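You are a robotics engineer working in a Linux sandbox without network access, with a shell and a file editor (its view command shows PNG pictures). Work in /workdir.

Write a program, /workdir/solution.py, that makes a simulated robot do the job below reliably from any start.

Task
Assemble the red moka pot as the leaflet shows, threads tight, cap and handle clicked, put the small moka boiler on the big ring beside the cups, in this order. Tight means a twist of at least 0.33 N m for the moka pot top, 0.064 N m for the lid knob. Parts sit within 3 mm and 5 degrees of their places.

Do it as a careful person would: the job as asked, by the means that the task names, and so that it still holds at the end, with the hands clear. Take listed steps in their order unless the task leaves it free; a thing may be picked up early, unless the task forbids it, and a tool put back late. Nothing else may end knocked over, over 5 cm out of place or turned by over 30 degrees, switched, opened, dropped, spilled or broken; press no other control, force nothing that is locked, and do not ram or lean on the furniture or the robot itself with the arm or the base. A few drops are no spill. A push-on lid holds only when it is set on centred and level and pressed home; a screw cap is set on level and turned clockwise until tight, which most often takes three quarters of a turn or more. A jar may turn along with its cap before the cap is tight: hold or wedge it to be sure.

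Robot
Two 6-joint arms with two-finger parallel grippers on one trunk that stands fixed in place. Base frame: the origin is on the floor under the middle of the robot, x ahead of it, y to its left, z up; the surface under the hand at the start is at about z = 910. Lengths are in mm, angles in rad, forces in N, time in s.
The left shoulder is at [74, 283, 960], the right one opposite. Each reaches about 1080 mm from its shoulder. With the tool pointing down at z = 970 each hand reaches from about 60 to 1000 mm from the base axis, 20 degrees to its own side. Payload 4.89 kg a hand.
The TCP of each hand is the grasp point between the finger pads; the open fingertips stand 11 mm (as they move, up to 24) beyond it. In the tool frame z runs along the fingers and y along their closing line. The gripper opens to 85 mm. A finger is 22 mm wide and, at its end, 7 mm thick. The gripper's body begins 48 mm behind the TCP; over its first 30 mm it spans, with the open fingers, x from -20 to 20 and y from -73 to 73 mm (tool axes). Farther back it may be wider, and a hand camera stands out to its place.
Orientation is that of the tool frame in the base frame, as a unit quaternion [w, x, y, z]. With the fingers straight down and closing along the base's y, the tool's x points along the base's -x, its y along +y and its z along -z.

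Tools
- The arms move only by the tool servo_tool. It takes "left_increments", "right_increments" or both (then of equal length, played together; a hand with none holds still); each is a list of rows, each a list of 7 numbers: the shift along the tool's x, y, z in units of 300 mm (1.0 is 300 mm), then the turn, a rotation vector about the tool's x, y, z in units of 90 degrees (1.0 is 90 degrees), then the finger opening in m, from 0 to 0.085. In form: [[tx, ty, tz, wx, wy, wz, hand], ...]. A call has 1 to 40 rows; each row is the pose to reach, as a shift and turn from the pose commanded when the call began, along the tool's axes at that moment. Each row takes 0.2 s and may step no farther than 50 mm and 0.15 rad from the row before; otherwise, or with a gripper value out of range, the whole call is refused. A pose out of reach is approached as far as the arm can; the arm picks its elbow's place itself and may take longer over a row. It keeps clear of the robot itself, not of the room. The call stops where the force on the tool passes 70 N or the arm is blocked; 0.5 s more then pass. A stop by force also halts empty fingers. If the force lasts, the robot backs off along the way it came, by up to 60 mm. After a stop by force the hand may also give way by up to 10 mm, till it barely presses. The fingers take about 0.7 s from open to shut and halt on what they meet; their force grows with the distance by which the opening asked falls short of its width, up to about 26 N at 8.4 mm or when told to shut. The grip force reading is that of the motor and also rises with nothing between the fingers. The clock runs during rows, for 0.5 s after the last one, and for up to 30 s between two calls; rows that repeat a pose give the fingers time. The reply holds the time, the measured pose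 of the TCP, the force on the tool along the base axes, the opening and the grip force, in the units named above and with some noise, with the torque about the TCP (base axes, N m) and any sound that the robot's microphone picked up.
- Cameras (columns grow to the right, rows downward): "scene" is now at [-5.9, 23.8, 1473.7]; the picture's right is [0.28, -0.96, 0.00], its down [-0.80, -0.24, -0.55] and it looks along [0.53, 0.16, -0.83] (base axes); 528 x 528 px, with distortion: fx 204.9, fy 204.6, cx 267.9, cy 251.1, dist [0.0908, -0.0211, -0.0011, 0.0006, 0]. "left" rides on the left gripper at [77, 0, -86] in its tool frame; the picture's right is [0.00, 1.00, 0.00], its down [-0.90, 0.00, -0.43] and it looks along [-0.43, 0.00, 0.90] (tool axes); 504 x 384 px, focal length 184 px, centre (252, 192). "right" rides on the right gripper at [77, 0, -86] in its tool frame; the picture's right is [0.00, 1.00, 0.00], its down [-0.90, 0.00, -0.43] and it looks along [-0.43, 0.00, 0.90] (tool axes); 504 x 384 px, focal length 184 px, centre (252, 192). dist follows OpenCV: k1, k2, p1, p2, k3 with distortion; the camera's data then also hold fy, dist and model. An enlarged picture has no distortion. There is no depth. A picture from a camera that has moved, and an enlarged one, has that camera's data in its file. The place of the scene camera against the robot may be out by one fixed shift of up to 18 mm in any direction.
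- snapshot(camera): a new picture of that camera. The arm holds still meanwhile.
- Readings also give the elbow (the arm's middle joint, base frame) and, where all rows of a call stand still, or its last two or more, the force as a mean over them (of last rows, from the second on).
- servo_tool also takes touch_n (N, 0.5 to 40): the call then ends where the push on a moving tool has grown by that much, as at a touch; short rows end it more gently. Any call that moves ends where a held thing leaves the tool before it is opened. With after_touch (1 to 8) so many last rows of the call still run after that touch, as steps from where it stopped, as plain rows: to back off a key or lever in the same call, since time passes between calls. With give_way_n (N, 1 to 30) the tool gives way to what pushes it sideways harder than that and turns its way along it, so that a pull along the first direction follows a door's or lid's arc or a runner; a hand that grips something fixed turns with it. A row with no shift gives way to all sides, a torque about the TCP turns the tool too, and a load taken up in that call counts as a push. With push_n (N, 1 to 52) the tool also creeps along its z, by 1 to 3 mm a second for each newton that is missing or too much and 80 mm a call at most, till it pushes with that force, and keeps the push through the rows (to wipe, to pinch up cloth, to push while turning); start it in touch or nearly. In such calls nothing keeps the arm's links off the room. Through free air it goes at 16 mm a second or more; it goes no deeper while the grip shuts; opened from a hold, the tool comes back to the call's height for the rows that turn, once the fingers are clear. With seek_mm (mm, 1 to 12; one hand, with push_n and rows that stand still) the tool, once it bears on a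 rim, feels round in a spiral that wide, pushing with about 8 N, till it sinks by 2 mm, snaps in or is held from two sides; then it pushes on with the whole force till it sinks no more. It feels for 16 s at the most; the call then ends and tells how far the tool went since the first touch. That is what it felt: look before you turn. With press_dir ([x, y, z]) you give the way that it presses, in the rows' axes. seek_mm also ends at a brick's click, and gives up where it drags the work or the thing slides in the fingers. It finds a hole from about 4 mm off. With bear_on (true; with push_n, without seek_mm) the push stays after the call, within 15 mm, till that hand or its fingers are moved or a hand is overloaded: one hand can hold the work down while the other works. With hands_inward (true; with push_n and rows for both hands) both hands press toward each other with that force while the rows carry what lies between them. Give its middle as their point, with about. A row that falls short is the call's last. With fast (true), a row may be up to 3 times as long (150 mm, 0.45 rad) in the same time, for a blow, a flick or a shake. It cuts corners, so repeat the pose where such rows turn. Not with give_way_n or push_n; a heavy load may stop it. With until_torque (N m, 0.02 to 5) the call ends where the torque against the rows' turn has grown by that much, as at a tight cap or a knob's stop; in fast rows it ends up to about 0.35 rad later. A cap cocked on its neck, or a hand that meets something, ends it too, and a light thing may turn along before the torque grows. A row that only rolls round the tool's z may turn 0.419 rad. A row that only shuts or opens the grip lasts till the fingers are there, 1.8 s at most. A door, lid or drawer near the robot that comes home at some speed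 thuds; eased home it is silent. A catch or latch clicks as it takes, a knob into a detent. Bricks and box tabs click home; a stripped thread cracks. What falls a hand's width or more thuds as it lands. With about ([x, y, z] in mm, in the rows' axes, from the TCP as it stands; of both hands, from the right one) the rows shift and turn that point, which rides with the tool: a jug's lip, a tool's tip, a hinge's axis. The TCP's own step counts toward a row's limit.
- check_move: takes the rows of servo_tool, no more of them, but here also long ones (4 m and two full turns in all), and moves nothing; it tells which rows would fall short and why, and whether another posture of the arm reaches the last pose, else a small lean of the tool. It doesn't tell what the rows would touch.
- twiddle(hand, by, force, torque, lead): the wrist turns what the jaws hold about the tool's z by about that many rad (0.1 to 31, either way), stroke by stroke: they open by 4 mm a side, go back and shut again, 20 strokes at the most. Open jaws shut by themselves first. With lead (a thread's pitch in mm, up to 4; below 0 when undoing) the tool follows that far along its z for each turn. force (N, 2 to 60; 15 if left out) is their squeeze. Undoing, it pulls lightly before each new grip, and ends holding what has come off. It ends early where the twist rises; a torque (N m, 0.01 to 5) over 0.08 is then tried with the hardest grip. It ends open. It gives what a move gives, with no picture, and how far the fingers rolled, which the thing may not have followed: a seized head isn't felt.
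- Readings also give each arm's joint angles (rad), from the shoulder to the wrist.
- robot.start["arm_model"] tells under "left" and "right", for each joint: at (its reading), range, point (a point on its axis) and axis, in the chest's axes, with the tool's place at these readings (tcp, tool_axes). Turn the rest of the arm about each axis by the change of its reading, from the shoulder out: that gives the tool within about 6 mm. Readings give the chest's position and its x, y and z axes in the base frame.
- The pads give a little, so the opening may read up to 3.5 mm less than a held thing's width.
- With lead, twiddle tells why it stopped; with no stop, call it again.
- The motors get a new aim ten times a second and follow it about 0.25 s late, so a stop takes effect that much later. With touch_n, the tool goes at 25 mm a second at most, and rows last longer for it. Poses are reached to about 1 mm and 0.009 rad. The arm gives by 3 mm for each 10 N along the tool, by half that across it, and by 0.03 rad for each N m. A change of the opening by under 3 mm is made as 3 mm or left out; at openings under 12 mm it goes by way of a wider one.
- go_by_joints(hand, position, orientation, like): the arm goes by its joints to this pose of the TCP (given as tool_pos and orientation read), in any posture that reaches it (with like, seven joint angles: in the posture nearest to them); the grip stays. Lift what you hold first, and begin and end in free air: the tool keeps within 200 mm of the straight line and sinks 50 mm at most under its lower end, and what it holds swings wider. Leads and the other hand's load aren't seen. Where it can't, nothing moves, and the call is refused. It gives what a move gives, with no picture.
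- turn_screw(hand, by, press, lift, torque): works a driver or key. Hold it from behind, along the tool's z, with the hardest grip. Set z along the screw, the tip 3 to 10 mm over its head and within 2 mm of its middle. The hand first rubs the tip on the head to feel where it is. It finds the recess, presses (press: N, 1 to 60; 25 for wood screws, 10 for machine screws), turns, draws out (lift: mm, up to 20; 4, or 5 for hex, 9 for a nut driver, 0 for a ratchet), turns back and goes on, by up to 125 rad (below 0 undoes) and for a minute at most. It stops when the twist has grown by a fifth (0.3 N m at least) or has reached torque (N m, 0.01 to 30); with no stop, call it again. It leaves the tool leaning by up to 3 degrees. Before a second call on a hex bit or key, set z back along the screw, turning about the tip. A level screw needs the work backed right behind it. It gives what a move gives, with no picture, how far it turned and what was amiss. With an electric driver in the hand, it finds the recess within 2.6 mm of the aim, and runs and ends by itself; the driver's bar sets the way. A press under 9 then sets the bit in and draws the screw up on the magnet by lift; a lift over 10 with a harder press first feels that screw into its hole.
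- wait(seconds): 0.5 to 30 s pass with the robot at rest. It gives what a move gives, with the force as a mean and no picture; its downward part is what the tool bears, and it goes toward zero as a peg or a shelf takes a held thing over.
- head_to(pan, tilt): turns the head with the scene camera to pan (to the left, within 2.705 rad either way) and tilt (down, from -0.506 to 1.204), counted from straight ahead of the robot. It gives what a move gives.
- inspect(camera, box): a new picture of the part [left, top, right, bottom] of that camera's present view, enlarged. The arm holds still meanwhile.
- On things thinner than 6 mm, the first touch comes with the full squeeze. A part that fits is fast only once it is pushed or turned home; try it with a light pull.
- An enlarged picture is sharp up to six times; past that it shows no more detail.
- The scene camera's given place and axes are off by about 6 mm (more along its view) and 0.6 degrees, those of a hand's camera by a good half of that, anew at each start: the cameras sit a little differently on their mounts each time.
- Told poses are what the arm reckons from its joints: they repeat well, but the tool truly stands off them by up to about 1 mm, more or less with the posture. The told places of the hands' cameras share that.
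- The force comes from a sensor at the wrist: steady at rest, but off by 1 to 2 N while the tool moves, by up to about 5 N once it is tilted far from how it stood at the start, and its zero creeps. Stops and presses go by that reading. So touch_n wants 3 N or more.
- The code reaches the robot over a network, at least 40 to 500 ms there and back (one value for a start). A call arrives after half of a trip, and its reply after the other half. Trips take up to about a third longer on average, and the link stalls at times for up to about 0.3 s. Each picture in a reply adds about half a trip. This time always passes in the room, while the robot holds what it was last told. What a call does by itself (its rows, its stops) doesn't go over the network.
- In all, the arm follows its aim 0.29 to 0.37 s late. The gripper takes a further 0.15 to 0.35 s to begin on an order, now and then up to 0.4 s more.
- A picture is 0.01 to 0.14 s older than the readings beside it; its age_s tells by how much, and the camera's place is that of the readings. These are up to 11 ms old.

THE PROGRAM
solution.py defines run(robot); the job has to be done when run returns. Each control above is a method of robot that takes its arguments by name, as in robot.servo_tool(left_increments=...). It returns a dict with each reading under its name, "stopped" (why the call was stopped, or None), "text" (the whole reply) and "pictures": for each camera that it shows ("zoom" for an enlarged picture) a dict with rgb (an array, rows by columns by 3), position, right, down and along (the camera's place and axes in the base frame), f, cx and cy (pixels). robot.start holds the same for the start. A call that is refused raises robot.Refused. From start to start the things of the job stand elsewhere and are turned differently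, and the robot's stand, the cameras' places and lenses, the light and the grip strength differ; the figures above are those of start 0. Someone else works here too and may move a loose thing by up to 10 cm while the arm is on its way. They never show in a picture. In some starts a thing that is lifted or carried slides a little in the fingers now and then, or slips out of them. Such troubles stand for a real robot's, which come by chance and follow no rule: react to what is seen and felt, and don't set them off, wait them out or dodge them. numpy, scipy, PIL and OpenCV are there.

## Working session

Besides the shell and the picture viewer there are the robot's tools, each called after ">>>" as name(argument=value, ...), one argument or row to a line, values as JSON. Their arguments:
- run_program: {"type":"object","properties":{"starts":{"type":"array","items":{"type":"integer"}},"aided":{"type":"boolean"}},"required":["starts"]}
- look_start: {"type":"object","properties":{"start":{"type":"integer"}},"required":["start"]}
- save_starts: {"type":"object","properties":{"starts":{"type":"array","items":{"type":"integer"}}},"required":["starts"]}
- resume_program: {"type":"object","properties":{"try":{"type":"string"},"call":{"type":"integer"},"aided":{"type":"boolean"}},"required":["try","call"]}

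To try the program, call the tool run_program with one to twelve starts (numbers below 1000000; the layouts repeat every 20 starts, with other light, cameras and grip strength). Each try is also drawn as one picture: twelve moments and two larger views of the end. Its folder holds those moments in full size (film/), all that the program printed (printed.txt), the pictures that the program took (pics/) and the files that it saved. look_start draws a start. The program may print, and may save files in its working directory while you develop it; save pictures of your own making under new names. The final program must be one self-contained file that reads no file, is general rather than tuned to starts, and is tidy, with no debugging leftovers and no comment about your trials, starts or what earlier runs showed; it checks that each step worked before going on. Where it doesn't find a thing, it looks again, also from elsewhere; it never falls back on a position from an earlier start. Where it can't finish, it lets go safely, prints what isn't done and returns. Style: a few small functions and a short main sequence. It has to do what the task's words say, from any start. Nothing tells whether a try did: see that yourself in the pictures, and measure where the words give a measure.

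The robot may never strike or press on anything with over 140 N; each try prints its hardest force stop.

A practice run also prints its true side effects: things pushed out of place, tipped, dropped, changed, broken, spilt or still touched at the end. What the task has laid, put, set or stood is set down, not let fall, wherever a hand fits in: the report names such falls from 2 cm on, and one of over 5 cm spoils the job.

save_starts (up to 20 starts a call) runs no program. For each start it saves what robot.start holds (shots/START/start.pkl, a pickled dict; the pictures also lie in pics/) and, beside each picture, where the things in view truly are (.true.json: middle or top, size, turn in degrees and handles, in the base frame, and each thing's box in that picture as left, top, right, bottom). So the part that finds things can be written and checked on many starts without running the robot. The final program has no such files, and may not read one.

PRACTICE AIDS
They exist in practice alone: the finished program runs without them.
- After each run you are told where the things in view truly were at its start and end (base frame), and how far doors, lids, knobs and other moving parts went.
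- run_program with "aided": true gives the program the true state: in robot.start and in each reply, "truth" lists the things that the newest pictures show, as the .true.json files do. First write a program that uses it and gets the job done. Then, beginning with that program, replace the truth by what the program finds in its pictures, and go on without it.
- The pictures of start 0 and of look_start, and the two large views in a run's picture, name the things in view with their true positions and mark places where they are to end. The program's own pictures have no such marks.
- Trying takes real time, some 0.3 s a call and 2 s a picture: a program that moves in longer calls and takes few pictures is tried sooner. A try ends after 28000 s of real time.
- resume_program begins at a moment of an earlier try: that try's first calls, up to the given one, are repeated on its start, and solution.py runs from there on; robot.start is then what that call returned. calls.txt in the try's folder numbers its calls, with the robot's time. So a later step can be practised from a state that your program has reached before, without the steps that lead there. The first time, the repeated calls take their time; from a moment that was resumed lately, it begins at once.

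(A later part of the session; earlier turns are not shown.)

>>> run_program(
  starts=[10,11,12,13,14,15,16,17,18,19],
  aided=true,
)

```text
start 10: the program ran to its end; ended at 60 s after 36 calls; force stops 0; side effects: none; picture: runs/030_start10/film.png
truly, at the start (base frame, mm): small moka boiler middle [617.0, 17.0, 939.0], turned -171.0 degrees; moka pot funnel middle [582.0, 466.0, 936.0], turned 28.0 degrees; sieve insert middle [425.0, 267.0, 918.0], turned -125.0 degrees; coffee pad middle [513.0, 76.0, 922.0], turned 108.0 degrees; rubber gasket middle [526.0, 265.0, 929.0], turned -91.0 degrees; filter disc middle [525.0, 165.0, 928.0], turned -91.0 degrees; moka pot lid middle [657.0, -256.0, 926.0], turned -164.0 degrees; moka pot top middle [644.0, -121.0, 957.0], turned 155.0 degrees; splash cap middle [493.0, -26.0, 918.0], turned -39.0 degrees; moka pot handle middle [487.0, -161.0, 926.0], turned -90.0 degrees; lid knob middle [574.0, -206.0, 928.0], turned 116.0 degrees; big ring beside the cups top [845.0, -245.0, 912.0], turned -90.0 degrees; short beech board middle [540.0, -175.0, 914.0], turned -90.0 degrees; moka pot leaflet middle [543.0, -541.0, 1043.0], turned -98.0 degrees; oven mode dial middle [425.0, -280.0, 802.0], turned to 0.0 degrees (shut 0.0, open 270.0); long beech board middle [570.0, 214.0, 924.0], turned -91.0 degrees
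truly, at the end (base frame, mm): small moka boiler middle [617.0, 17.0, 939.0], turned -171.0 degrees; moka pot funnel middle [582.0, 466.0, 936.0], turned 28.0 degrees; sieve insert middle [425.0, 267.0, 918.0], turned -125.0 degrees; coffee pad middle [513.0, 76.0, 922.0], turned 108.0 degrees; rubber gasket middle [526.0, 265.0, 929.0], turned -91.0 degrees; filter disc middle [525.0, 165.0, 928.0], turned -91.0 degrees; moka pot lid middle [657.0, -256.0, 926.0], turned -164.0 degrees; moka pot top middle [644.0, -121.0, 957.0], turned 155.0 degrees; splash cap middle [493.0, -26.0, 918.0], turned -39.0 degrees; moka pot handle middle [487.0, -161.0, 926.0], turned -90.0 degrees; lid knob middle [574.0, -206.0, 928.0], turned 116.0 degrees; big ring beside the cups top [845.0, -245.0, 912.0], turned -90.0 degrees; moka pot leaflet middle [543.0, -541.0, 1043.0], turned -98.0 degrees; short beech board middle [540.0, -175.0, 914.0], turned -90.0 degrees
truly, parts that move: oven mode dial turns from 0 (shut) to 270 (open) degrees: 0 at the start, 0 to 0 on the way, 0 at the end; kitchen scale tare button slides from 0 (shut) to 2 (open) mm: -0 at the start, -0 to -0 on the way, -0 at the end

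start 11: the program ran to its end; ended at 58 s after 36 calls; force stops 0; side effects: none; picture: runs/030_start11/film.png
truly, at the start (base frame, mm): small moka boiler middle [529.0, 50.0, 939.0], turned -34.0 degrees; moka pot funnel middle [440.0, 430.0, 936.0], turned -102.0 degrees; sieve insert middle [597.0, 432.0, 918.0], turned -180.0 degrees; coffee pad middle [622.0, 153.0, 916.0], turned 15.0 degrees; rubber gasket middle [431.0, 304.0, 929.0], turned -90.0 degrees; filter disc middle [432.0, 204.0, 928.0], turned -90.0 degrees; moka pot lid middle [502.0, -258.0, 930.0], turned -12.0 degrees; moka pot top middle [582.0, -88.0, 957.0], turned -174.0 degrees; splash cap middle [382.0, -85.0, 918.0], turned 104.0 degrees; moka pot handle middle [437.0, -161.0, 926.0], turned -90.0 degrees; lid knob middle [369.0, -176.0, 920.0], turned 124.0 degrees; big ring beside the cups top [795.0, -245.0, 912.0], turned -90.0 degrees; short beech board middle [490.0, -175.0, 914.0], turned -90.0 degrees; long beech board middle [476.0, 255.0, 924.0], turned -90.0 degrees; moka pot leaflet middle [514.0, -539.0, 1043.0], turned -98.0 degrees; espresso cup middle [695.0, 30.0, 938.0], turned 150.0 degrees
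truly, at the end (base frame, mm): small moka boiler middle [529.0, 50.0, 939.0], turned -34.0 degrees; moka pot funnel middle [440.0, 430.0, 936.0], turned -102.0 degrees; sieve insert middle [597.0, 432.0, 918.0], turned -180.0 degrees; coffee pad middle [622.0, 153.0, 916.0], turned 15.0 degrees; rubber gasket middle [431.0, 304.0, 929.0], turned -90.0 degrees; filter disc middle [432.0, 204.0, 928.0], turned -90.0 degrees; moka pot lid middle [502.0, -258.0, 930.0], turned -12.0 degrees; moka pot top middle [582.0, -88.0, 957.0], turned -174.0 degrees; splash cap middle [382.0, -85.0, 918.0], turned 104.0 degrees; moka pot handle middle [437.0, -161.0, 926.0], turned -90.0 degrees; lid knob middle [369.0, -176.0, 920.0], turned 124.0 degrees; big ring beside the cups top [795.0, -245.0, 912.0], turned -90.0 degrees; moka pot leaflet middle [514.0, -539.0, 1043.0], turned -98.0 degrees; long beech board middle [476.0, 255.0, 924.0], turned -90.0 degrees; short beech board middle [490.0, -175.0, 914.0], turned -90.0 degrees
truly, parts that move: kitchen scale tare button slides from 0 (shut) to 2 (open) mm: -0 at the start, -0 to -0 on the way, -0 at the end

start 12: the program ran to its end; ended at 55 s after 36 calls; force stops 0; side effects: none; picture: runs/030_start12/film.png
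truly, at the start (base frame, mm): small moka boiler middle [486.0, 51.0, 939.0], turned 29.0 degrees; moka pot funnel middle [504.0, 486.0, 936.0], turned -43.0 degrees; sieve insert middle [526.0, 330.0, 926.0], turned -123.0 degrees; coffee pad middle [595.0, 248.0, 922.0], turned 76.0 degrees; rubber gasket middle [458.0, 333.0, 929.0], turned -99.0 degrees; filter disc middle [441.0, 235.0, 928.0], turned -99.0 degrees; moka pot lid middle [546.0, -195.0, 930.0], turned -23.0 degrees; moka pot top middle [548.0, -76.0, 958.0], turned -85.0 degrees; splash cap middle [569.0, 86.0, 918.0], turned 16.0 degrees; moka pot handle middle [437.0, -161.0, 926.0], turned -90.0 degrees; lid knob middle [622.0, -260.0, 920.0], turned -60.0 degrees; big ring beside the cups top [795.0, -245.0, 912.0], turned -90.0 degrees; long beech board middle [494.0, 277.0, 924.0], turned -99.0 degrees; saucer middle [730.0, 210.0, 918.0], turned -90.0 degrees; espresso cup middle [695.0, 30.0, 938.0], turned 150.0 degrees; short beech board middle [490.0, -175.0, 914.0], turned -90.0 degrees
truly, at the end (base frame, mm): small moka boiler middle [486.0, 51.0, 939.0], turned 29.0 degrees; moka pot funnel middle [504.0, 486.0, 936.0], turned -43.0 degrees; sieve insert middle [526.0, 330.0, 926.0], turned -123.0 degrees; coffee pad middle [595.0, 248.0, 922.0], turned 76.0 degrees; rubber gasket middle [458.0, 333.0, 929.0], turned -99.0 degrees; filter disc middle [441.0, 235.0, 928.0], turned -99.0 degrees; moka pot lid middle [546.0, -195.0, 930.0], turned -23.0 degrees; moka pot top middle [548.0, -76.0, 958.0], turned -85.0 degrees; splash cap middle [569.0, 86.0, 918.0], turned 16.0 degrees; moka pot handle middle [437.0, -161.0, 926.0], turned -90.0 degrees; lid knob middle [622.0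, -260.0, 920.0], turned -60.0 degrees; big ring beside the cups top [795.0, -245.0, 912.0], turned -90.0 degrees; moka pot leaflet middle [506.0, -577.0, 1043.0], turned -100.0 degrees; long beech board middle [494.0, 277.0, 924.0], turned -99.0 degrees; short beech board middle [490.0, -175.0, 914.0], turned -90.0 degrees
truly, parts that move: kitchen scale tare button slides from 0 (shut) to 2 (open) mm: -0 at the start, -0 to -0 on the way, -0 at the end

start 13: the program ran to its end; ended at 54 s after 36 calls; force stops 0; side effects: none; picture: runs/030_start13/film.png
truly, at the start (base frame, mm): small moka boiler middle [614.0, 118.0, 939.0], turned -31.0 degrees; moka pot funnel middle [693.0, 559.0, 936.0], turned 6.0 degrees; sieve insert middle [551.0, 249.0, 924.0], turned 154.0 degrees; coffee pad middle [633.0, 212.0, 916.0], turned -62.0 degrees; rubber gasket middle [543.0, 439.0, 929.0], turned -90.0 degrees; filter disc middle [542.0, 339.0, 928.0], turned -90.0 degrees; moka pot lid middle [488.0, -139.0, 928.0], turned 107.0 degrees; moka pot top middle [698.0, 5.0, 957.0], turned 80.0 degrees; splash cap middle [525.0, 112.0, 918.0], turned -109.0 degrees; moka pot handle middle [540.0, -62.0, 926.0], turned -88.0 degrees; lid knob middle [529.0, 155.0, 920.0], turned 87.0 degrees; big ring beside the cups top [895.0, -145.0, 912.0], turned -90.0 degrees; short beech board middle [593.0, -74.0, 914.0], turned -88.0 degrees; long beech board middle [587.0, 389.0, 924.0], turned -90.0 degrees; oven mode dial middle [475.0, -180.0, 802.0], turned to 0.0 degrees (shut 0.0, open 270.0); moka pot leaflet middle [598.0, -461.0, 1043.0], turned -98.0 degrees
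truly, at the end (base frame, mm): small moka boiler middle [614.0, 118.0, 939.0], turned -31.0 degrees; moka pot funnel middle [693.0, 559.0, 936.0], turned 6.0 degrees; sieve insert middle [551.0, 249.0, 924.0], turned 154.0 degrees; coffee pad middle [633.0, 212.0, 916.0], turned -62.0 degrees; rubber gasket middle [543.0, 439.0, 929.0], turned -90.0 degrees; filter disc middle [542.0, 339.0, 928.0], turned -90.0 degrees; moka pot lid middle [488.0, -139.0, 928.0], turned 107.0 degrees; moka pot top middle [698.0, 5.0, 957.0], turned 80.0 degrees; splash cap middle [525.0, 112.0, 918.0], turned -109.0 degrees; moka pot handle middle [540.0, -62.0, 926.0], turned -88.0 degrees; lid knob middle [529.0, 155.0, 920.0], turned 87.0 degrees; big ring beside the cups top [895.0, -145.0, 912.0], turned -90.0 degrees; moka pot leaflet middle [598.0, -461.0, 1043.0], turned -98.0 degrees; long beech board middle [587.0, 389.0, 924.0], turned -90.0 degrees
truly, parts that move: oven mode dial turns from 0 (shut) to 270 (open) degrees: 0 at the start, 0 to 0 on the way, 0 at the end; top cutlery unit drawer slides from 0 (shut) to 475 (open) mm: 0 at the start, 0 to 0 on the way, 0 at the end

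start 14: the program ran to its end; ended at 68 s after 36 calls; force stops 0; side effects: none; picture: runs/030_start14/film.png
truly, at the start (base frame, mm): small moka boiler middle [661.0, -44.0, 939.0], turned -133.0 degrees; moka pot funnel middle [725.0, 257.0, 936.0], turned 125.0 degrees; sieve insert middle [638.0, 376.0, 918.0], turned -163.0 degrees; coffee pad middle [616.0, -180.0, 924.0], turned -96.0 degrees; rubber gasket middle [543.0, 220.0, 929.0], turned -93.0 degrees; filter disc middle [538.0, 120.0, 928.0], turned -93.0 degrees; moka pot lid middle [690.0, -327.0, 930.0], turned -35.0 degrees; moka pot top middle [537.0, -81.0, 950.0], turned -37.0 degrees; splash cap middle [533.0, -188.0, 926.0], turned -55.0 degrees; moka pot handle middle [550.0, -262.0, 926.0], turned -91.0 degrees; lid knob middle [564.0, -381.0, 928.0], turned -169.0 degrees; big ring beside the cups top [895.0, -345.0, 912.0], turned -90.0 degrees; long beech board middle [585.0, 167.0, 924.0], turned -93.0 degrees; short beech board middle [602.0, -277.0, 914.0], turned -91.0 degrees; oven mode dial middle [475.0, -380.0, 802.0], turned to 0.0 degrees (shut 0.0, open 270.0); saucer middle [830.0, 110.0, 918.0], turned -90.0 degrees
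truly, at the end (base frame, mm): small moka boiler middle [661.0, -44.0, 939.0], turned -133.0 degrees; moka pot funnel middle [725.0, 257.0, 936.0], turned 125.0 degrees; sieve insert middle [638.0, 376.0, 918.0], turned -163.0 degrees; coffee pad middle [616.0, -180.0, 924.0], turned -96.0 degrees; rubber gasket middle [543.0, 220.0, 929.0], turned -93.0 degrees; filter disc middle [538.0, 120.0, 928.0], turned -93.0 degrees; moka pot lid middle [690.0, -327.0, 930.0], turned -35.0 degrees; moka pot top middle [537.0, -81.0, 950.0], turned -37.0 degrees; splash cap middle [533.0, -188.0, 926.0], turned -55.0 degrees; moka pot handle middle [550.0, -262.0, 926.0], turned -91.0 degrees; lid knob middle [564.0, -381.0, 928.0], turned -169.0 degrees; big ring beside the cups top [895.0, -345.0, 912.0], turned -90.0 degrees; short beech board middle [602.0, -277.0, 914.0], turned -91.0 degrees
truly, parts that move: oven mode dial turns from 0 (shut) to 270 (open) degrees: 0 at the start, 0 to 0 on the way, 0 at the end; kitchen scale tare button slides from 0 (shut) to 2 (open) mm: -0 at the start, -0 to -0 on the way, -0 at the end; top cutlery unit drawer slides from 0 (shut) to 475 (open) mm: 0 at the start, 0 to 0 on the way, 0 at the end

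start 15: the program ran to its end; ended at 57 s after 36 calls; force stops 0; side effects: none; picture: runs/030_start15/film.png
truly, at the start (base frame, mm): small moka boiler middle [526.0, -82.0, 939.0], turned -79.0 degrees; moka pot funnel middle [559.0, 177.0, 936.0], turned -151.0 degrees; sieve insert middle [456.0, 295.0, 926.0], turned 84.0 degrees; coffee pad middle [325.0, 168.0, 921.0], turned -76.0 degrees; rubber gasket middle [390.0, 225.0, 929.0], turned -91.0 degrees; filter disc middle [388.0, 125.0, 928.0], turned -91.0 degrees; moka pot lid middle [400.0, -73.0, 922.0], turned 121.0 degrees; moka pot top middle [544.0, -296.0, 955.0], turned 92.0 degrees; splash cap middle [392.0, -201.0, 926.0], turned 50.0 degrees; moka pot handle middle [369.0, -260.0, 926.0], turned -87.0 degrees; lid knob middle [470.0, -263.0, 928.0], turned 98.0 degrees; big ring beside the cups top [745.0, -345.0, 912.0], turned -90.0 degrees; short beech board middle [422.0, -272.0, 914.0], turned -87.0 degrees; moka pot leaflet middle [455.0, -626.0, 1043.0], turned -100.0 degrees; long beech board middle [434.0, 174.0, 924.0], turned -91.0 degrees; espresso cup middle [645.0, -70.0, 938.0], turned 150.0 degrees
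truly, at the end (base frame, mm): small moka boiler middle [526.0, -82.0, 939.0], turned -79.0 degrees; moka pot funnel middle [559.0, 177.0, 936.0], turned -151.0 degrees; sieve insert middle [456.0, 295.0, 926.0], turned 84.0 degrees; coffee pad middle [325.0, 168.0, 921.0], turned -76.0 degrees; rubber gasket middle [390.0, 225.0, 929.0], turned -91.0 degrees; filter disc middle [388.0, 125.0, 928.0], turned -91.0 degrees; moka pot lid middle [400.0, -73.0, 922.0], turned 121.0 degrees; moka pot top middle [544.0, -296.0, 955.0], turned 92.0 degrees; splash cap middle [392.0, -201.0, 926.0], turned 50.0 degrees; moka pot handle middle [369.0, -260.0, 926.0], turned -87.0 degrees; lid knob middle [470.0, -263.0, 928.0], turned 98.0 degrees; big ring beside the cups top [745.0, -345.0, 912.0], turned -90.0 degrees; short beech board middle [422.0, -272.0, 914.0], turned -87.0 degrees; moka pot leaflet middle [455.0, -626.0, 1043.0], turned -100.0 degrees
truly, parts that move: kitchen scale tare button slides from 0 (shut) to 2 (open) mm: -0 at the start, -0 to -0 on the way, -0 at the end

start 16: the program ran to its end; ended at 56 s after 36 calls; force stops 0; side effects: none; picture: runs/030_start16/film.png
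truly, at the start (base frame, mm): small moka boiler middle [438.0, -10.0, 939.0], turned -90.0 degrees; moka pot funnel middle [469.0, 408.0, 936.0], turned 178.0 degrees; sieve insert middle [426.0, 68.0, 918.0], turned -102.0 degrees; coffee pad middle [327.0, 55.0, 916.0], turned 140.0 degrees; rubber gasket middle [349.0, 283.0, 929.0], turned -85.0 degrees; filter disc middle [358.0, 183.0, 928.0], turned -85.0 degrees; moka pot lid middle [434.0, -288.0, 930.0], turned -107.0 degrees; moka pot top middle [422.0, -107.0, 958.0], turned -112.0 degrees; splash cap middle [300.0, -36.0, 918.0], turned -34.0 degrees; moka pot handle middle [362.0, -217.0, 926.0], turned -85.0 degrees; lid knob middle [445.0, -212.0, 928.0], turned -156.0 degrees; big ring beside the cups top [695.0, -295.0, 912.0], turned -90.0 degrees; saucer middle [630.0, 160.0, 918.0], turned -90.0 degrees; long beech board middle [399.0, 237.0, 924.0], turned -85.0 degrees; saucer middle [650.0, 300.0, 918.0], turned -90.0 degrees; espresso cup middle [595.0, -20.0, 938.0], turned 150.0 degrees
truly, at the end (base frame, mm): small moka boiler middle [438.0, -10.0, 939.0], turned -90.0 degrees; moka pot funnel middle [469.0, 408.0, 936.0], turned 178.0 degrees; sieve insert middle [426.0, 68.0, 918.0], turned -102.0 degrees; coffee pad middle [327.0, 55.0, 916.0], turned 140.0 degrees; rubber gasket middle [349.0, 283.0, 929.0], turned -85.0 degrees; filter disc middle [358.0, 183.0, 928.0], turned -85.0 degrees; moka pot lid middle [434.0, -288.0, 930.0], turned -107.0 degrees; moka pot top middle [422.0, -107.0, 958.0], turned -112.0 degrees; splash cap middle [300.0, -36.0, 918.0], turned -34.0 degrees; moka pot handle middle [362.0, -217.0, 926.0], turned -85.0 degrees; lid knob middle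 [445.0, -212.0, 928.0], turned -156.0 degrees; big ring beside the cups top [695.0, -295.0, 912.0], turned -90.0 degrees; moka pot leaflet middle [406.0, -610.0, 1043.0], turned -96.0 degrees; short beech board middle [416.0, -226.0, 914.0], turned -85.0 degrees; kitchen scale tare button middle [614.0, 435.0, 929.0], slid to -0.0 (shut 0.0, open 2.0); long beech board middle [399.0, 237.0, 924.0], turned -85.0 degrees
truly, parts that move: kitchen scale tare button slides from 0 (shut) to 2 (open) mm: -0 at the start, -0 to -0 on the way, -0 at the end

start 17: the program ran to its end; ended at 61 s after 36 calls; force stops 0; side effects: none; picture: runs/030_start17/film.png
truly, at the start (base frame, mm): small moka boiler middle [659.0, 17.0, 939.0], turned 93.0 degrees; moka pot funnel middle [702.0, 436.0, 936.0], turned 17.0 degrees; sieve insert middle [529.0, 76.0, 923.0], turned 121.0 degrees; coffee pad middle [565.0, 341.0, 924.0], turned -39.0 degrees; rubber gasket middle [595.0, 269.0, 929.0], turned -93.0 degrees; filter disc middle [589.0, 170.0, 928.0], turned -93.0 degrees; moka pot lid middle [666.0, -200.0, 930.0], turned -177.0 degrees; moka pot top middle [554.0, -18.0, 950.0], turned 96.0 degrees; splash cap middle [481.0, -179.0, 918.0], turned 102.0 degrees; moka pot handle middle [537.0, -211.0, 926.0], turned -90.0 degrees; lid knob middle [722.0, -100.0, 920.0], turned -55.0 degrees; big ring beside the cups top [895.0, -295.0, 912.0], turned -90.0 degrees; short beech board middle [590.0, -225.0, 914.0], turned -90.0 degrees; long beech board middle [637.0, 217.0, 924.0], turned -93.0 degrees; saucer middle [830.0, 160.0, 918.0], turned -90.0 degrees; oven mode dial middle [475.0, -330.0, 802.0], turned to 0.0 degrees (shut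 0.0, open 270.0)
truly, at the end (base frame, mm): small moka boiler middle [659.0, 17.0, 939.0], turned 93.0 degrees; moka pot funnel middle [702.0, 436.0, 936.0], turned 17.0 degrees; sieve insert middle [529.0, 76.0, 923.0], turned 121.0 degrees; coffee pad middle [565.0, 341.0, 924.0], turned -39.0 degrees; rubber gasket middle [595.0, 269.0, 929.0], turned -93.0 degrees; filter disc middle [589.0, 170.0, 928.0], turned -93.0 degrees; moka pot lid middle [666.0, -200.0, 930.0], turned -177.0 degrees; moka pot top middle [554.0, -18.0, 950.0], turned 96.0 degrees; splash cap middle [481.0, -179.0, 918.0], turned 102.0 degrees; moka pot handle middle [537.0, -211.0, 926.0], turned -90.0 degrees; lid knob middle [722.0, -100.0, 920.0], turned -55.0 degrees; big ring beside the cups top [895.0, -295.0, 912.0], turned -90.0 degrees; moka pot leaflet middle [604.0, -583.0, 1043.0], turned -100.0 degrees; short beech board middle [590.0, -225.0, 914.0], turned -90.0 degrees
truly, parts that move: oven mode dial turns from 0 (shut) to 270 (open) degrees: 0 at the start, 0 to 0 on the way, 0 at the end; kitchen scale tare button slides from 0 (shut) to 2 (open) mm: -0 at the start, -0 to -0 on the way, -0 at the end; top cutlery unit drawer slides from 0 (shut) to 475 (open) mm: 0 at the start, 0 to 0 on the way, 0 at the end

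start 18: the program ran to its end; ended at 62 s after 36 calls; force stops 0; side effects: none; picture: runs/030_start18/film.png
truly, at the start (base frame, mm): small moka boiler middle [628.0, 105.0, 939.0], turned -31.0 degrees; moka pot funnel middle [670.0, 209.0, 936.0], turned 101.0 degrees; sieve insert middle [479.0, 434.0, 926.0], turned -92.0 degrees; coffee pad middle [465.0, 166.0, 921.0], turned -173.0 degrees; rubber gasket middle [467.0, 359.0, 929.0], turned -90.0 degrees; filter disc middle [466.0, 259.0, 928.0], turned -90.0 degrees; moka pot lid middle [640.0, -186.0, 929.0], turned -70.0 degrees; moka pot top middle [464.0, 74.0, 950.0], turned -32.0 degrees; splash cap middle [459.0, -59.0, 926.0], turned 158.0 degrees; moka pot handle middle [487.0, -111.0, 926.0], turned -90.0 degrees; lid knob middle [557.0, -227.0, 928.0], turned -45.0 degrees; big ring beside the cups top [845.0, -195.0, 912.0], turned -90.0 degrees; short beech board middle [540.0, -125.0, 914.0], turned -90.0 degrees; long beech board middle [512.0, 309.0, 924.0], turned -90.0 degrees; moka pot leaflet middle [556.0, -497.0, 1043.0], turned -96.0 degrees; saucer middle [780.0, 260.0, 918.0], turned -90.0 degrees
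truly, at the end (base frame, mm): small moka boiler middle [628.0, 105.0, 939.0], turned -31.0 degrees; moka pot funnel middle [670.0, 209.0, 936.0], turned 101.0 degrees; sieve insert middle [479.0, 434.0, 926.0], turned -92.0 degrees; coffee pad middle [465.0, 166.0, 921.0], turned -173.0 degrees; rubber gasket middle [467.0, 359.0, 929.0], turned -90.0 degrees; filter disc middle [466.0, 259.0, 928.0], turned -90.0 degrees; moka pot lid middle [640.0, -186.0, 929.0], turned -70.0 degrees; moka pot top middle [464.0, 74.0, 950.0], turned -32.0 degrees; splash cap middle [459.0, -59.0, 926.0], turned 158.0 degrees; moka pot handle middle [487.0, -111.0, 926.0], turned -90.0 degrees; lid knob middle [557.0, -227.0, 928.0], turned -45.0 degrees; big ring beside the cups top [845.0, -195.0, 912.0], turned -90.0 degrees; moka pot leaflet middle [556.0, -497.0, 1043.0], turned -96.0 degrees; long beech board middle [512.0, 309.0, 924.0], turned -90.0 degrees
truly, parts that move: top cutlery unit drawer slides from 0 (shut) to 475 (open) mm: 0 at the start, 0 to 0 on the way, 0 at the end

start 19: the program ran to its end; ended at 59 s after 36 calls; force stops 0; side effects: none; picture: runs/030_start19/film.png
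truly, at the start (base frame, mm): small moka boiler middle [519.0, 34.0, 939.0], turned -167.0 degrees; moka pot funnel middle [517.0, 413.0, 936.0], turned 42.0 degrees; sieve insert middle [391.0, 98.0, 926.0], turned 104.0 degrees; coffee pad middle [571.0, 182.0, 916.0], turned 38.0 degrees; rubber gasket middle [395.0, 275.0, 929.0], turned -90.0 degrees; filter disc middle [395.0, 175.0, 928.0], turned -90.0 degrees; moka pot lid middle [575.0, -298.0, 924.0], turned 67.0 degrees; moka pot top middle [377.0, -29.0, 950.0], turned -93.0 degrees; splash cap middle [354.0, -111.0, 926.0], turned 87.0 degrees; moka pot handle middle [374.0, -204.0, 926.0], turned -84.0 degrees; lid knob middle [474.0, -56.0, 920.0], turned -29.0 degrees; big ring beside the cups top [745.0, -295.0, 912.0], turned -90.0 degrees; long beech board middle [440.0, 225.0, 924.0], turned -90.0 degrees; short beech board middle [428.0, -212.0, 914.0], turned -84.0 degrees; saucer middle [680.0, 160.0, 918.0], turned -90.0 degrees; espresso cup middle [645.0, -20.0, 938.0], turned 150.0 degrees
truly, at the end (base frame, mm): small moka boiler middle [519.0, 34.0, 939.0], turned -167.0 degrees; moka pot funnel middle [517.0, 413.0, 936.0], turned 42.0 degrees; sieve insert middle [391.0, 98.0, 926.0], turned 104.0 degrees; coffee pad middle [571.0, 182.0, 916.0], turned 38.0 degrees; rubber gasket middle [395.0, 275.0, 929.0], turned -90.0 degrees; filter disc middle [395.0, 175.0, 928.0], turned -90.0 degrees; moka pot lid middle [575.0, -298.0, 924.0], turned 67.0 degrees; moka pot top middle [377.0, -29.0, 950.0], turned -93.0 degrees; splash cap middle [354.0, -111.0, 926.0], turned 87.0 degrees; moka pot handle middle [374.0, -204.0, 926.0], turned -84.0 degrees; lid knob middle [474.0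, -56.0, 920.0], turned -29.0 degrees; big ring beside the cups top [745.0, -295.0, 912.0], turned -90.0 degrees; moka pot leaflet middle [449.0, -585.0, 1043.0], turned -98.0 degrees; short beech board middle [428.0, -212.0, 914.0], turned -84.0 degrees; kitchen scale tare button middle [664.0, 435.0, 929.0], slid to -0.0 (shut 0.0, open 2.0); long beech board middle [440.0, 225.0, 924.0], turned -90.0 degrees
truly, parts that move: kitchen scale tare button slides from 0 (shut) to 2 (open) mm: -0 at the start, -0 to -0 on the way, -0 at the end
```

```bash
cd /workdir; ls; ls src runs | head -80; cat src/base.py
```

```text
cal1.py
cal2.py
devlib.py
fit1.py
fit2.py
mk.sh
mont.py
ortho.py
pics
prof.py
prof2.py
runs
shots
solution.py
src
start0
truths.py
runs:
002_start1
003_start0
004_start13
005_start13
006_start0
007_start0
008_start0
009_start0
010_start0
011_start0
012_start0
013_start0
014_start0
015_start0
016_start0
017_start0
018_start0
019_start0
020_start0
021_start0
022_start0
023_start0
024_start0
025_start0
026_start0
027_start0
028_start0
029_start0
029_start1
029_start2
029_start3
029_start4
029_start5
029_start6
029_start7
029_start8
029_start9
030_start10
030_start11
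030_start12
030_start13
030_start14
030_start15
030_start16
030_start17
030_start18
030_start19

src:
base.py
calib.py
exp.py
t1.py
t10.py
t11.py
t12.py
t13.py
t14.py
t15.py
t16.py
t2.py
t3.py
t4.py
t5.py
t6.py
t7.py
t8.py
t9.py
vision.py
import numpy as np, cv2, math, os, sys, pickle, itertools, time
from scipy.optimize import least_squares
from scipy.spatial.transform import Rotation as Rot
from PIL import Image
np.set_printoptions(precision=2, suppress=True, linewidth=200)
def down(yaw=0.0):
    return Rot.from_euler('z',yaw).as_matrix()@np.diag([-1.,1.,-1.])
def unit(v):
    v=np.asarray(v,float); return v/np.linalg.norm(v)
def quat(R):
    x,y,z,w=Rot.from_matrix(R).as_quat(); return [w,x,y,z]
def mat(q):
    return Rot.from_quat([q[1],q[2],q[3],q[0]]).as_matrix()
def look_R(cam_pos,target,up_hint):
    """tool pose that puts the hand camera at cam_pos looking at target; up_hint ~ tool x"""
    a=unit(np.array(target,float)-cam_pos)
    u=unit(np.array(up_hint,float)-a*np.dot(up_hint,a))
    s,c=0.4286,0.9035
    x=c*u-s*a; z=s*u+c*a
    R=np.c_[x,np.cross(z,x),z]
    return np.array(cam_pos,float)-R@np.array([77,0,-86.]),R
class Bot:
    def __init__(s,robot):
        s.r=robot; s.last=robot.start; s.cmd={}; s.open={}
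        for h in ('left','right'):
            s.sync(h); s.open[h]=min(85,s.last[h+'_opening'])
    def pose(s,h): return np.array(s.last[h+'_tool_pos'],float),mat(s.last[h+'_orientation'])
    def sync(s,h): s.cmd[h]=s.pose(h)
    def rows(s,h,poses):
        p0,R0=s.cmd[h]
        return [[*(R0.T@(p-p0)/300),*(Rot.from_matrix(R0.T@R).as_rotvec()/(np.pi/2)),g/1000] for p,R,g in poses]
    def move(s,h,p=None,R=None,g=None,step=45,astep=0.14,hold=0,**kw):
        p0,R0=s.cmd[h]
        p=p0 if p is None else np.array(p,float); R=R0 if R is None else R
        g=s.open[h] if g is None else g
        rv=Rot.from_matrix(R0.T@R).as_rotvec()
        n=max(1,math.ceil(np.linalg.norm(p-p0)/step),math.ceil(np.linalg.norm(rv)/astep))
        poses=[(p0+(p-p0)*k/n,R0@Rot.from_rotvec(rv*k/n).as_matrix(),g) for k in range(1,n+1)]+[(p,R,g)]*hold
        s.open[h]=g
        while poses:
            part,poses=poses[:40],poses[40:]
            s.last=s.r.servo_tool(**{h+'_increments':s.rows(h,part)},**kw)
            if s.last['stopped'] or kw:
                s.sync(h); 
                if s.last['stopped']: break
            else: s.cmd[h]=part[-1][:2]
        return s.last
    def joints(s,h,p,R,**kw):
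        s.last=s.r.go_by_joints(hand=h,position=[float(x) for x in p],orientation=quat(R),**kw); s.sync(h); return s.last
    def brief(s,h,tag=''):
        l=s.last; p,R=s.pose(h)
        print(tag,'t',l['clock'],h,p,'z',R[:,2].round(3),'F',l[h+'_ft_force'],'T',l[h+'_ft_torque'],'open',l[h+'_opening'],l[h+'_grasp_force'],'J',l[h+'_joint angles'],'stop',l['stopped'],extra(l))
KNOWN=('clock','left_','right_','chest','head pan')
def extra(l): return ' | '.join(x for x in l['text'].split('\n') if not x.startswith(KNOWN))
def project(pic,P):
    d=np.asarray(P,float)-pic['position']
    z=d@pic['along']; x=d@pic['right']/z; y=d@pic['down']/z
    if 'dist' in pic:
        k1,k2,p1,p2,k3=pic['dist']; r2=x*x+y*y; k=1+k1*r2+k2*r2*r2+k3*r2**3
        x,y=x*k+2*p1*x*y+p2*(r2+2*x*x),y*k+p1*(r2+2*y*y)+2*p2*x*y
    return np.stack([pic['cx']+pic['f']*x,pic['cy']+pic.get('fy',pic['f'])*y],-1)
def things(r):
    t=r.get('truth'); 
    if isinstance(t,dict): t=t['things']
    return {x['name']:x for x in t}
def zoom_at(robot,cam,pic,P,size):
    """enlarged picture of a ball of that size round P"""
    q=project(pic,P); d=(np.asarray(P)-pic['position'])@pic['along']
    H,W=pic['rgb'].shape[:2]
    h=max(size*pic['f']/d,H/6)/2; w=h*W/H
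    x=np.clip(q[0],w,W-w); y=np.clip(q[1],h,H-h)
    return robot.inspect(camera=cam,box=[float(x-w),float(y-h),float(x+w),float(y+h)])['pictures']['zoom']
def cam_model(p,R):
    return dict(position=p+R@[77,0,-86.],right=R[:,1],down=R@[-0.9035,0,-0.4286],along=R@[-0.4286,0,0.9035],f=184.4,cx=252.,cy=192.,rgb=np.zeros((384,504,3),np.uint8))
Z=np.array([0,0,1.])
def ik(h,p,R):
    s=1 if h=='right' else -1
    M=np.array([1,s,1.]); p=np.asarray(p)*M; z=R[:,2]*M; x=R[:,0]*M
    base=np.array([60,-420,960.])
    W=p-242*z-base; rho=np.hypot(W[0],W[1])
    if rho<140: return None
    j0=np.arctan2(W[1],W[0])-np.arcsin(134/rho)
    ex=np.array([np.cos(j0),np.sin(j0),0]); ey=np.cross(Z,ex)
    e5=unit(np.cross(z,ey)); K=W-100*e5-134*ey
    a,b=K@ex,K[2]; c=(a*a+b*b-425**2-392**2)/(2*425*392)
    if abs(c)>1: return None
    j3=np.arccos(c); j1=np.arctan2(a,b)-np.arctan2(392*np.sin(j3),425+392*c)
    j4=j1+j3+np.arctan2(e5[2],e5@ex); j5=np.arccos(z@ey)
    j6=np.arctan2(-x@np.cross(z,e5),-x@e5)
    return np.array([j0,j1,j3,j4,j5,j6]),(K+base)*M
def tip(g): return math.sqrt(57.1**2-((g-13)/2)**2)-33.4
def turn(v): return Rot.from_rotvec(v).as_matrix()
def rotvec(R): return Rot.from_matrix(R).as_rotvec()
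def tilt_to(z,yaw=0):
    """down(yaw) tipped so that its z is z"""
    z=unit(z); a=np.cross(-Z,z); n=np.linalg.norm(a)
    return (turn(a/n*np.arctan2(n,-z[2])) if n>1e-9 else np.eye(3))@down(yaw)
class Arm:
    def __init__(s,robot,h):
        s.robot=robot; s.h=h; s.read(robot.start); s.g=min(85,s.opening)
    def read(s,r):
        h=s.h; s.r=r
        s.p=np.array(r[h+'_tool_pos'],float); s.R=mat(r[h+'_orientation']); s.F=np.array(r[h+'_ft_force']); s.T=np.array(r[h+'_ft_torque'])
        s.opening=r[h+'_opening']; s.J=r[h+'_joint angles']; return r
    def play(s,poses,**kw):
        rows=[[*(s.R.T@(p-s.p)/300),*(rotvec(s.R.T@R)/(np.pi/2)),g/1000] for p,R,g in poses]
        return s.read(s.robot.servo_tool(**{s.h+'_increments':rows},**kw))
    def go(s,p=None,R=None,g=None,step=45,astep=0.14,hold=0,**kw):
        p0,R0=s.p,s.R
        p=p0 if p is None else np.array(p,float); R=R0 if R is None else R
        s.g=s.g if g is None else g
        rv=rotvec(R0.T@R); spin=0
        if np.linalg.norm(rv)>0.3:
            J=[ik(s.h,p0+(p-p0)*t,R0@turn(rv*t)) for t in np.linspace(0,1,12)]
            if any(j is None for j in J): print('UNREACHABLE',p)
            else:
                j6=np.unwrap([j[0][5] for j in J])
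                if abs(j6[-1])>np.pi: spin=-2*np.pi*np.sign(j6[-1])*(1 if s.h=='right' else -1)
        ang=np.linalg.norm(rv+spin*Z)+(0.5*np.linalg.norm(rv[:2]) if spin else 0)
        n=max(1,math.ceil(np.linalg.norm(p-p0)/step),math.ceil(ang/astep))
        poses=[(p0+(p-p0)*k/n,R0@turn(rv*k/n)@turn(Z*spin*k/n),s.g) for k in range(1,n+1)]+[(p,R,s.g)]*hold
        m=20 if ang>2.8 else 40
        while poses:
            part,poses=poses[:m],poses[m:]
            if s.play(part,**kw)['stopped']: break
        return s.r
    def settle(s,p,R,tol=0.25,n=4):
        for i in range(n):
            s.go(p,R)
            if np.linalg.norm(s.p-p)<tol: break
    def grip(s,g,**kw):
        s.g=g; return s.play([(s.p,s.R,g)],**kw)
    def say(s,tag=''):
        e=' | '.join(x for x in s.r['text'].split('\n') if not x.startswith(KNOWN) and 'joints allow' not in x).replace('; the commanded pose now lies on the row\'s line, as far along as the tool got','').replace('the force on the tool changed by as much as was asked','touch')
        print(tag,f"t{s.r['clock']}",s.h[0],s.p.round(1),'F',s.F,'T',s.T,'g',s.opening,s.r[s.h+'_grasp_force'],e)
    def cam(s): return cam_model(s.p,s.R)
    def zoom(s,P,size): return zoom_at(s.robot,s.h,s.cam(),P,size)
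```

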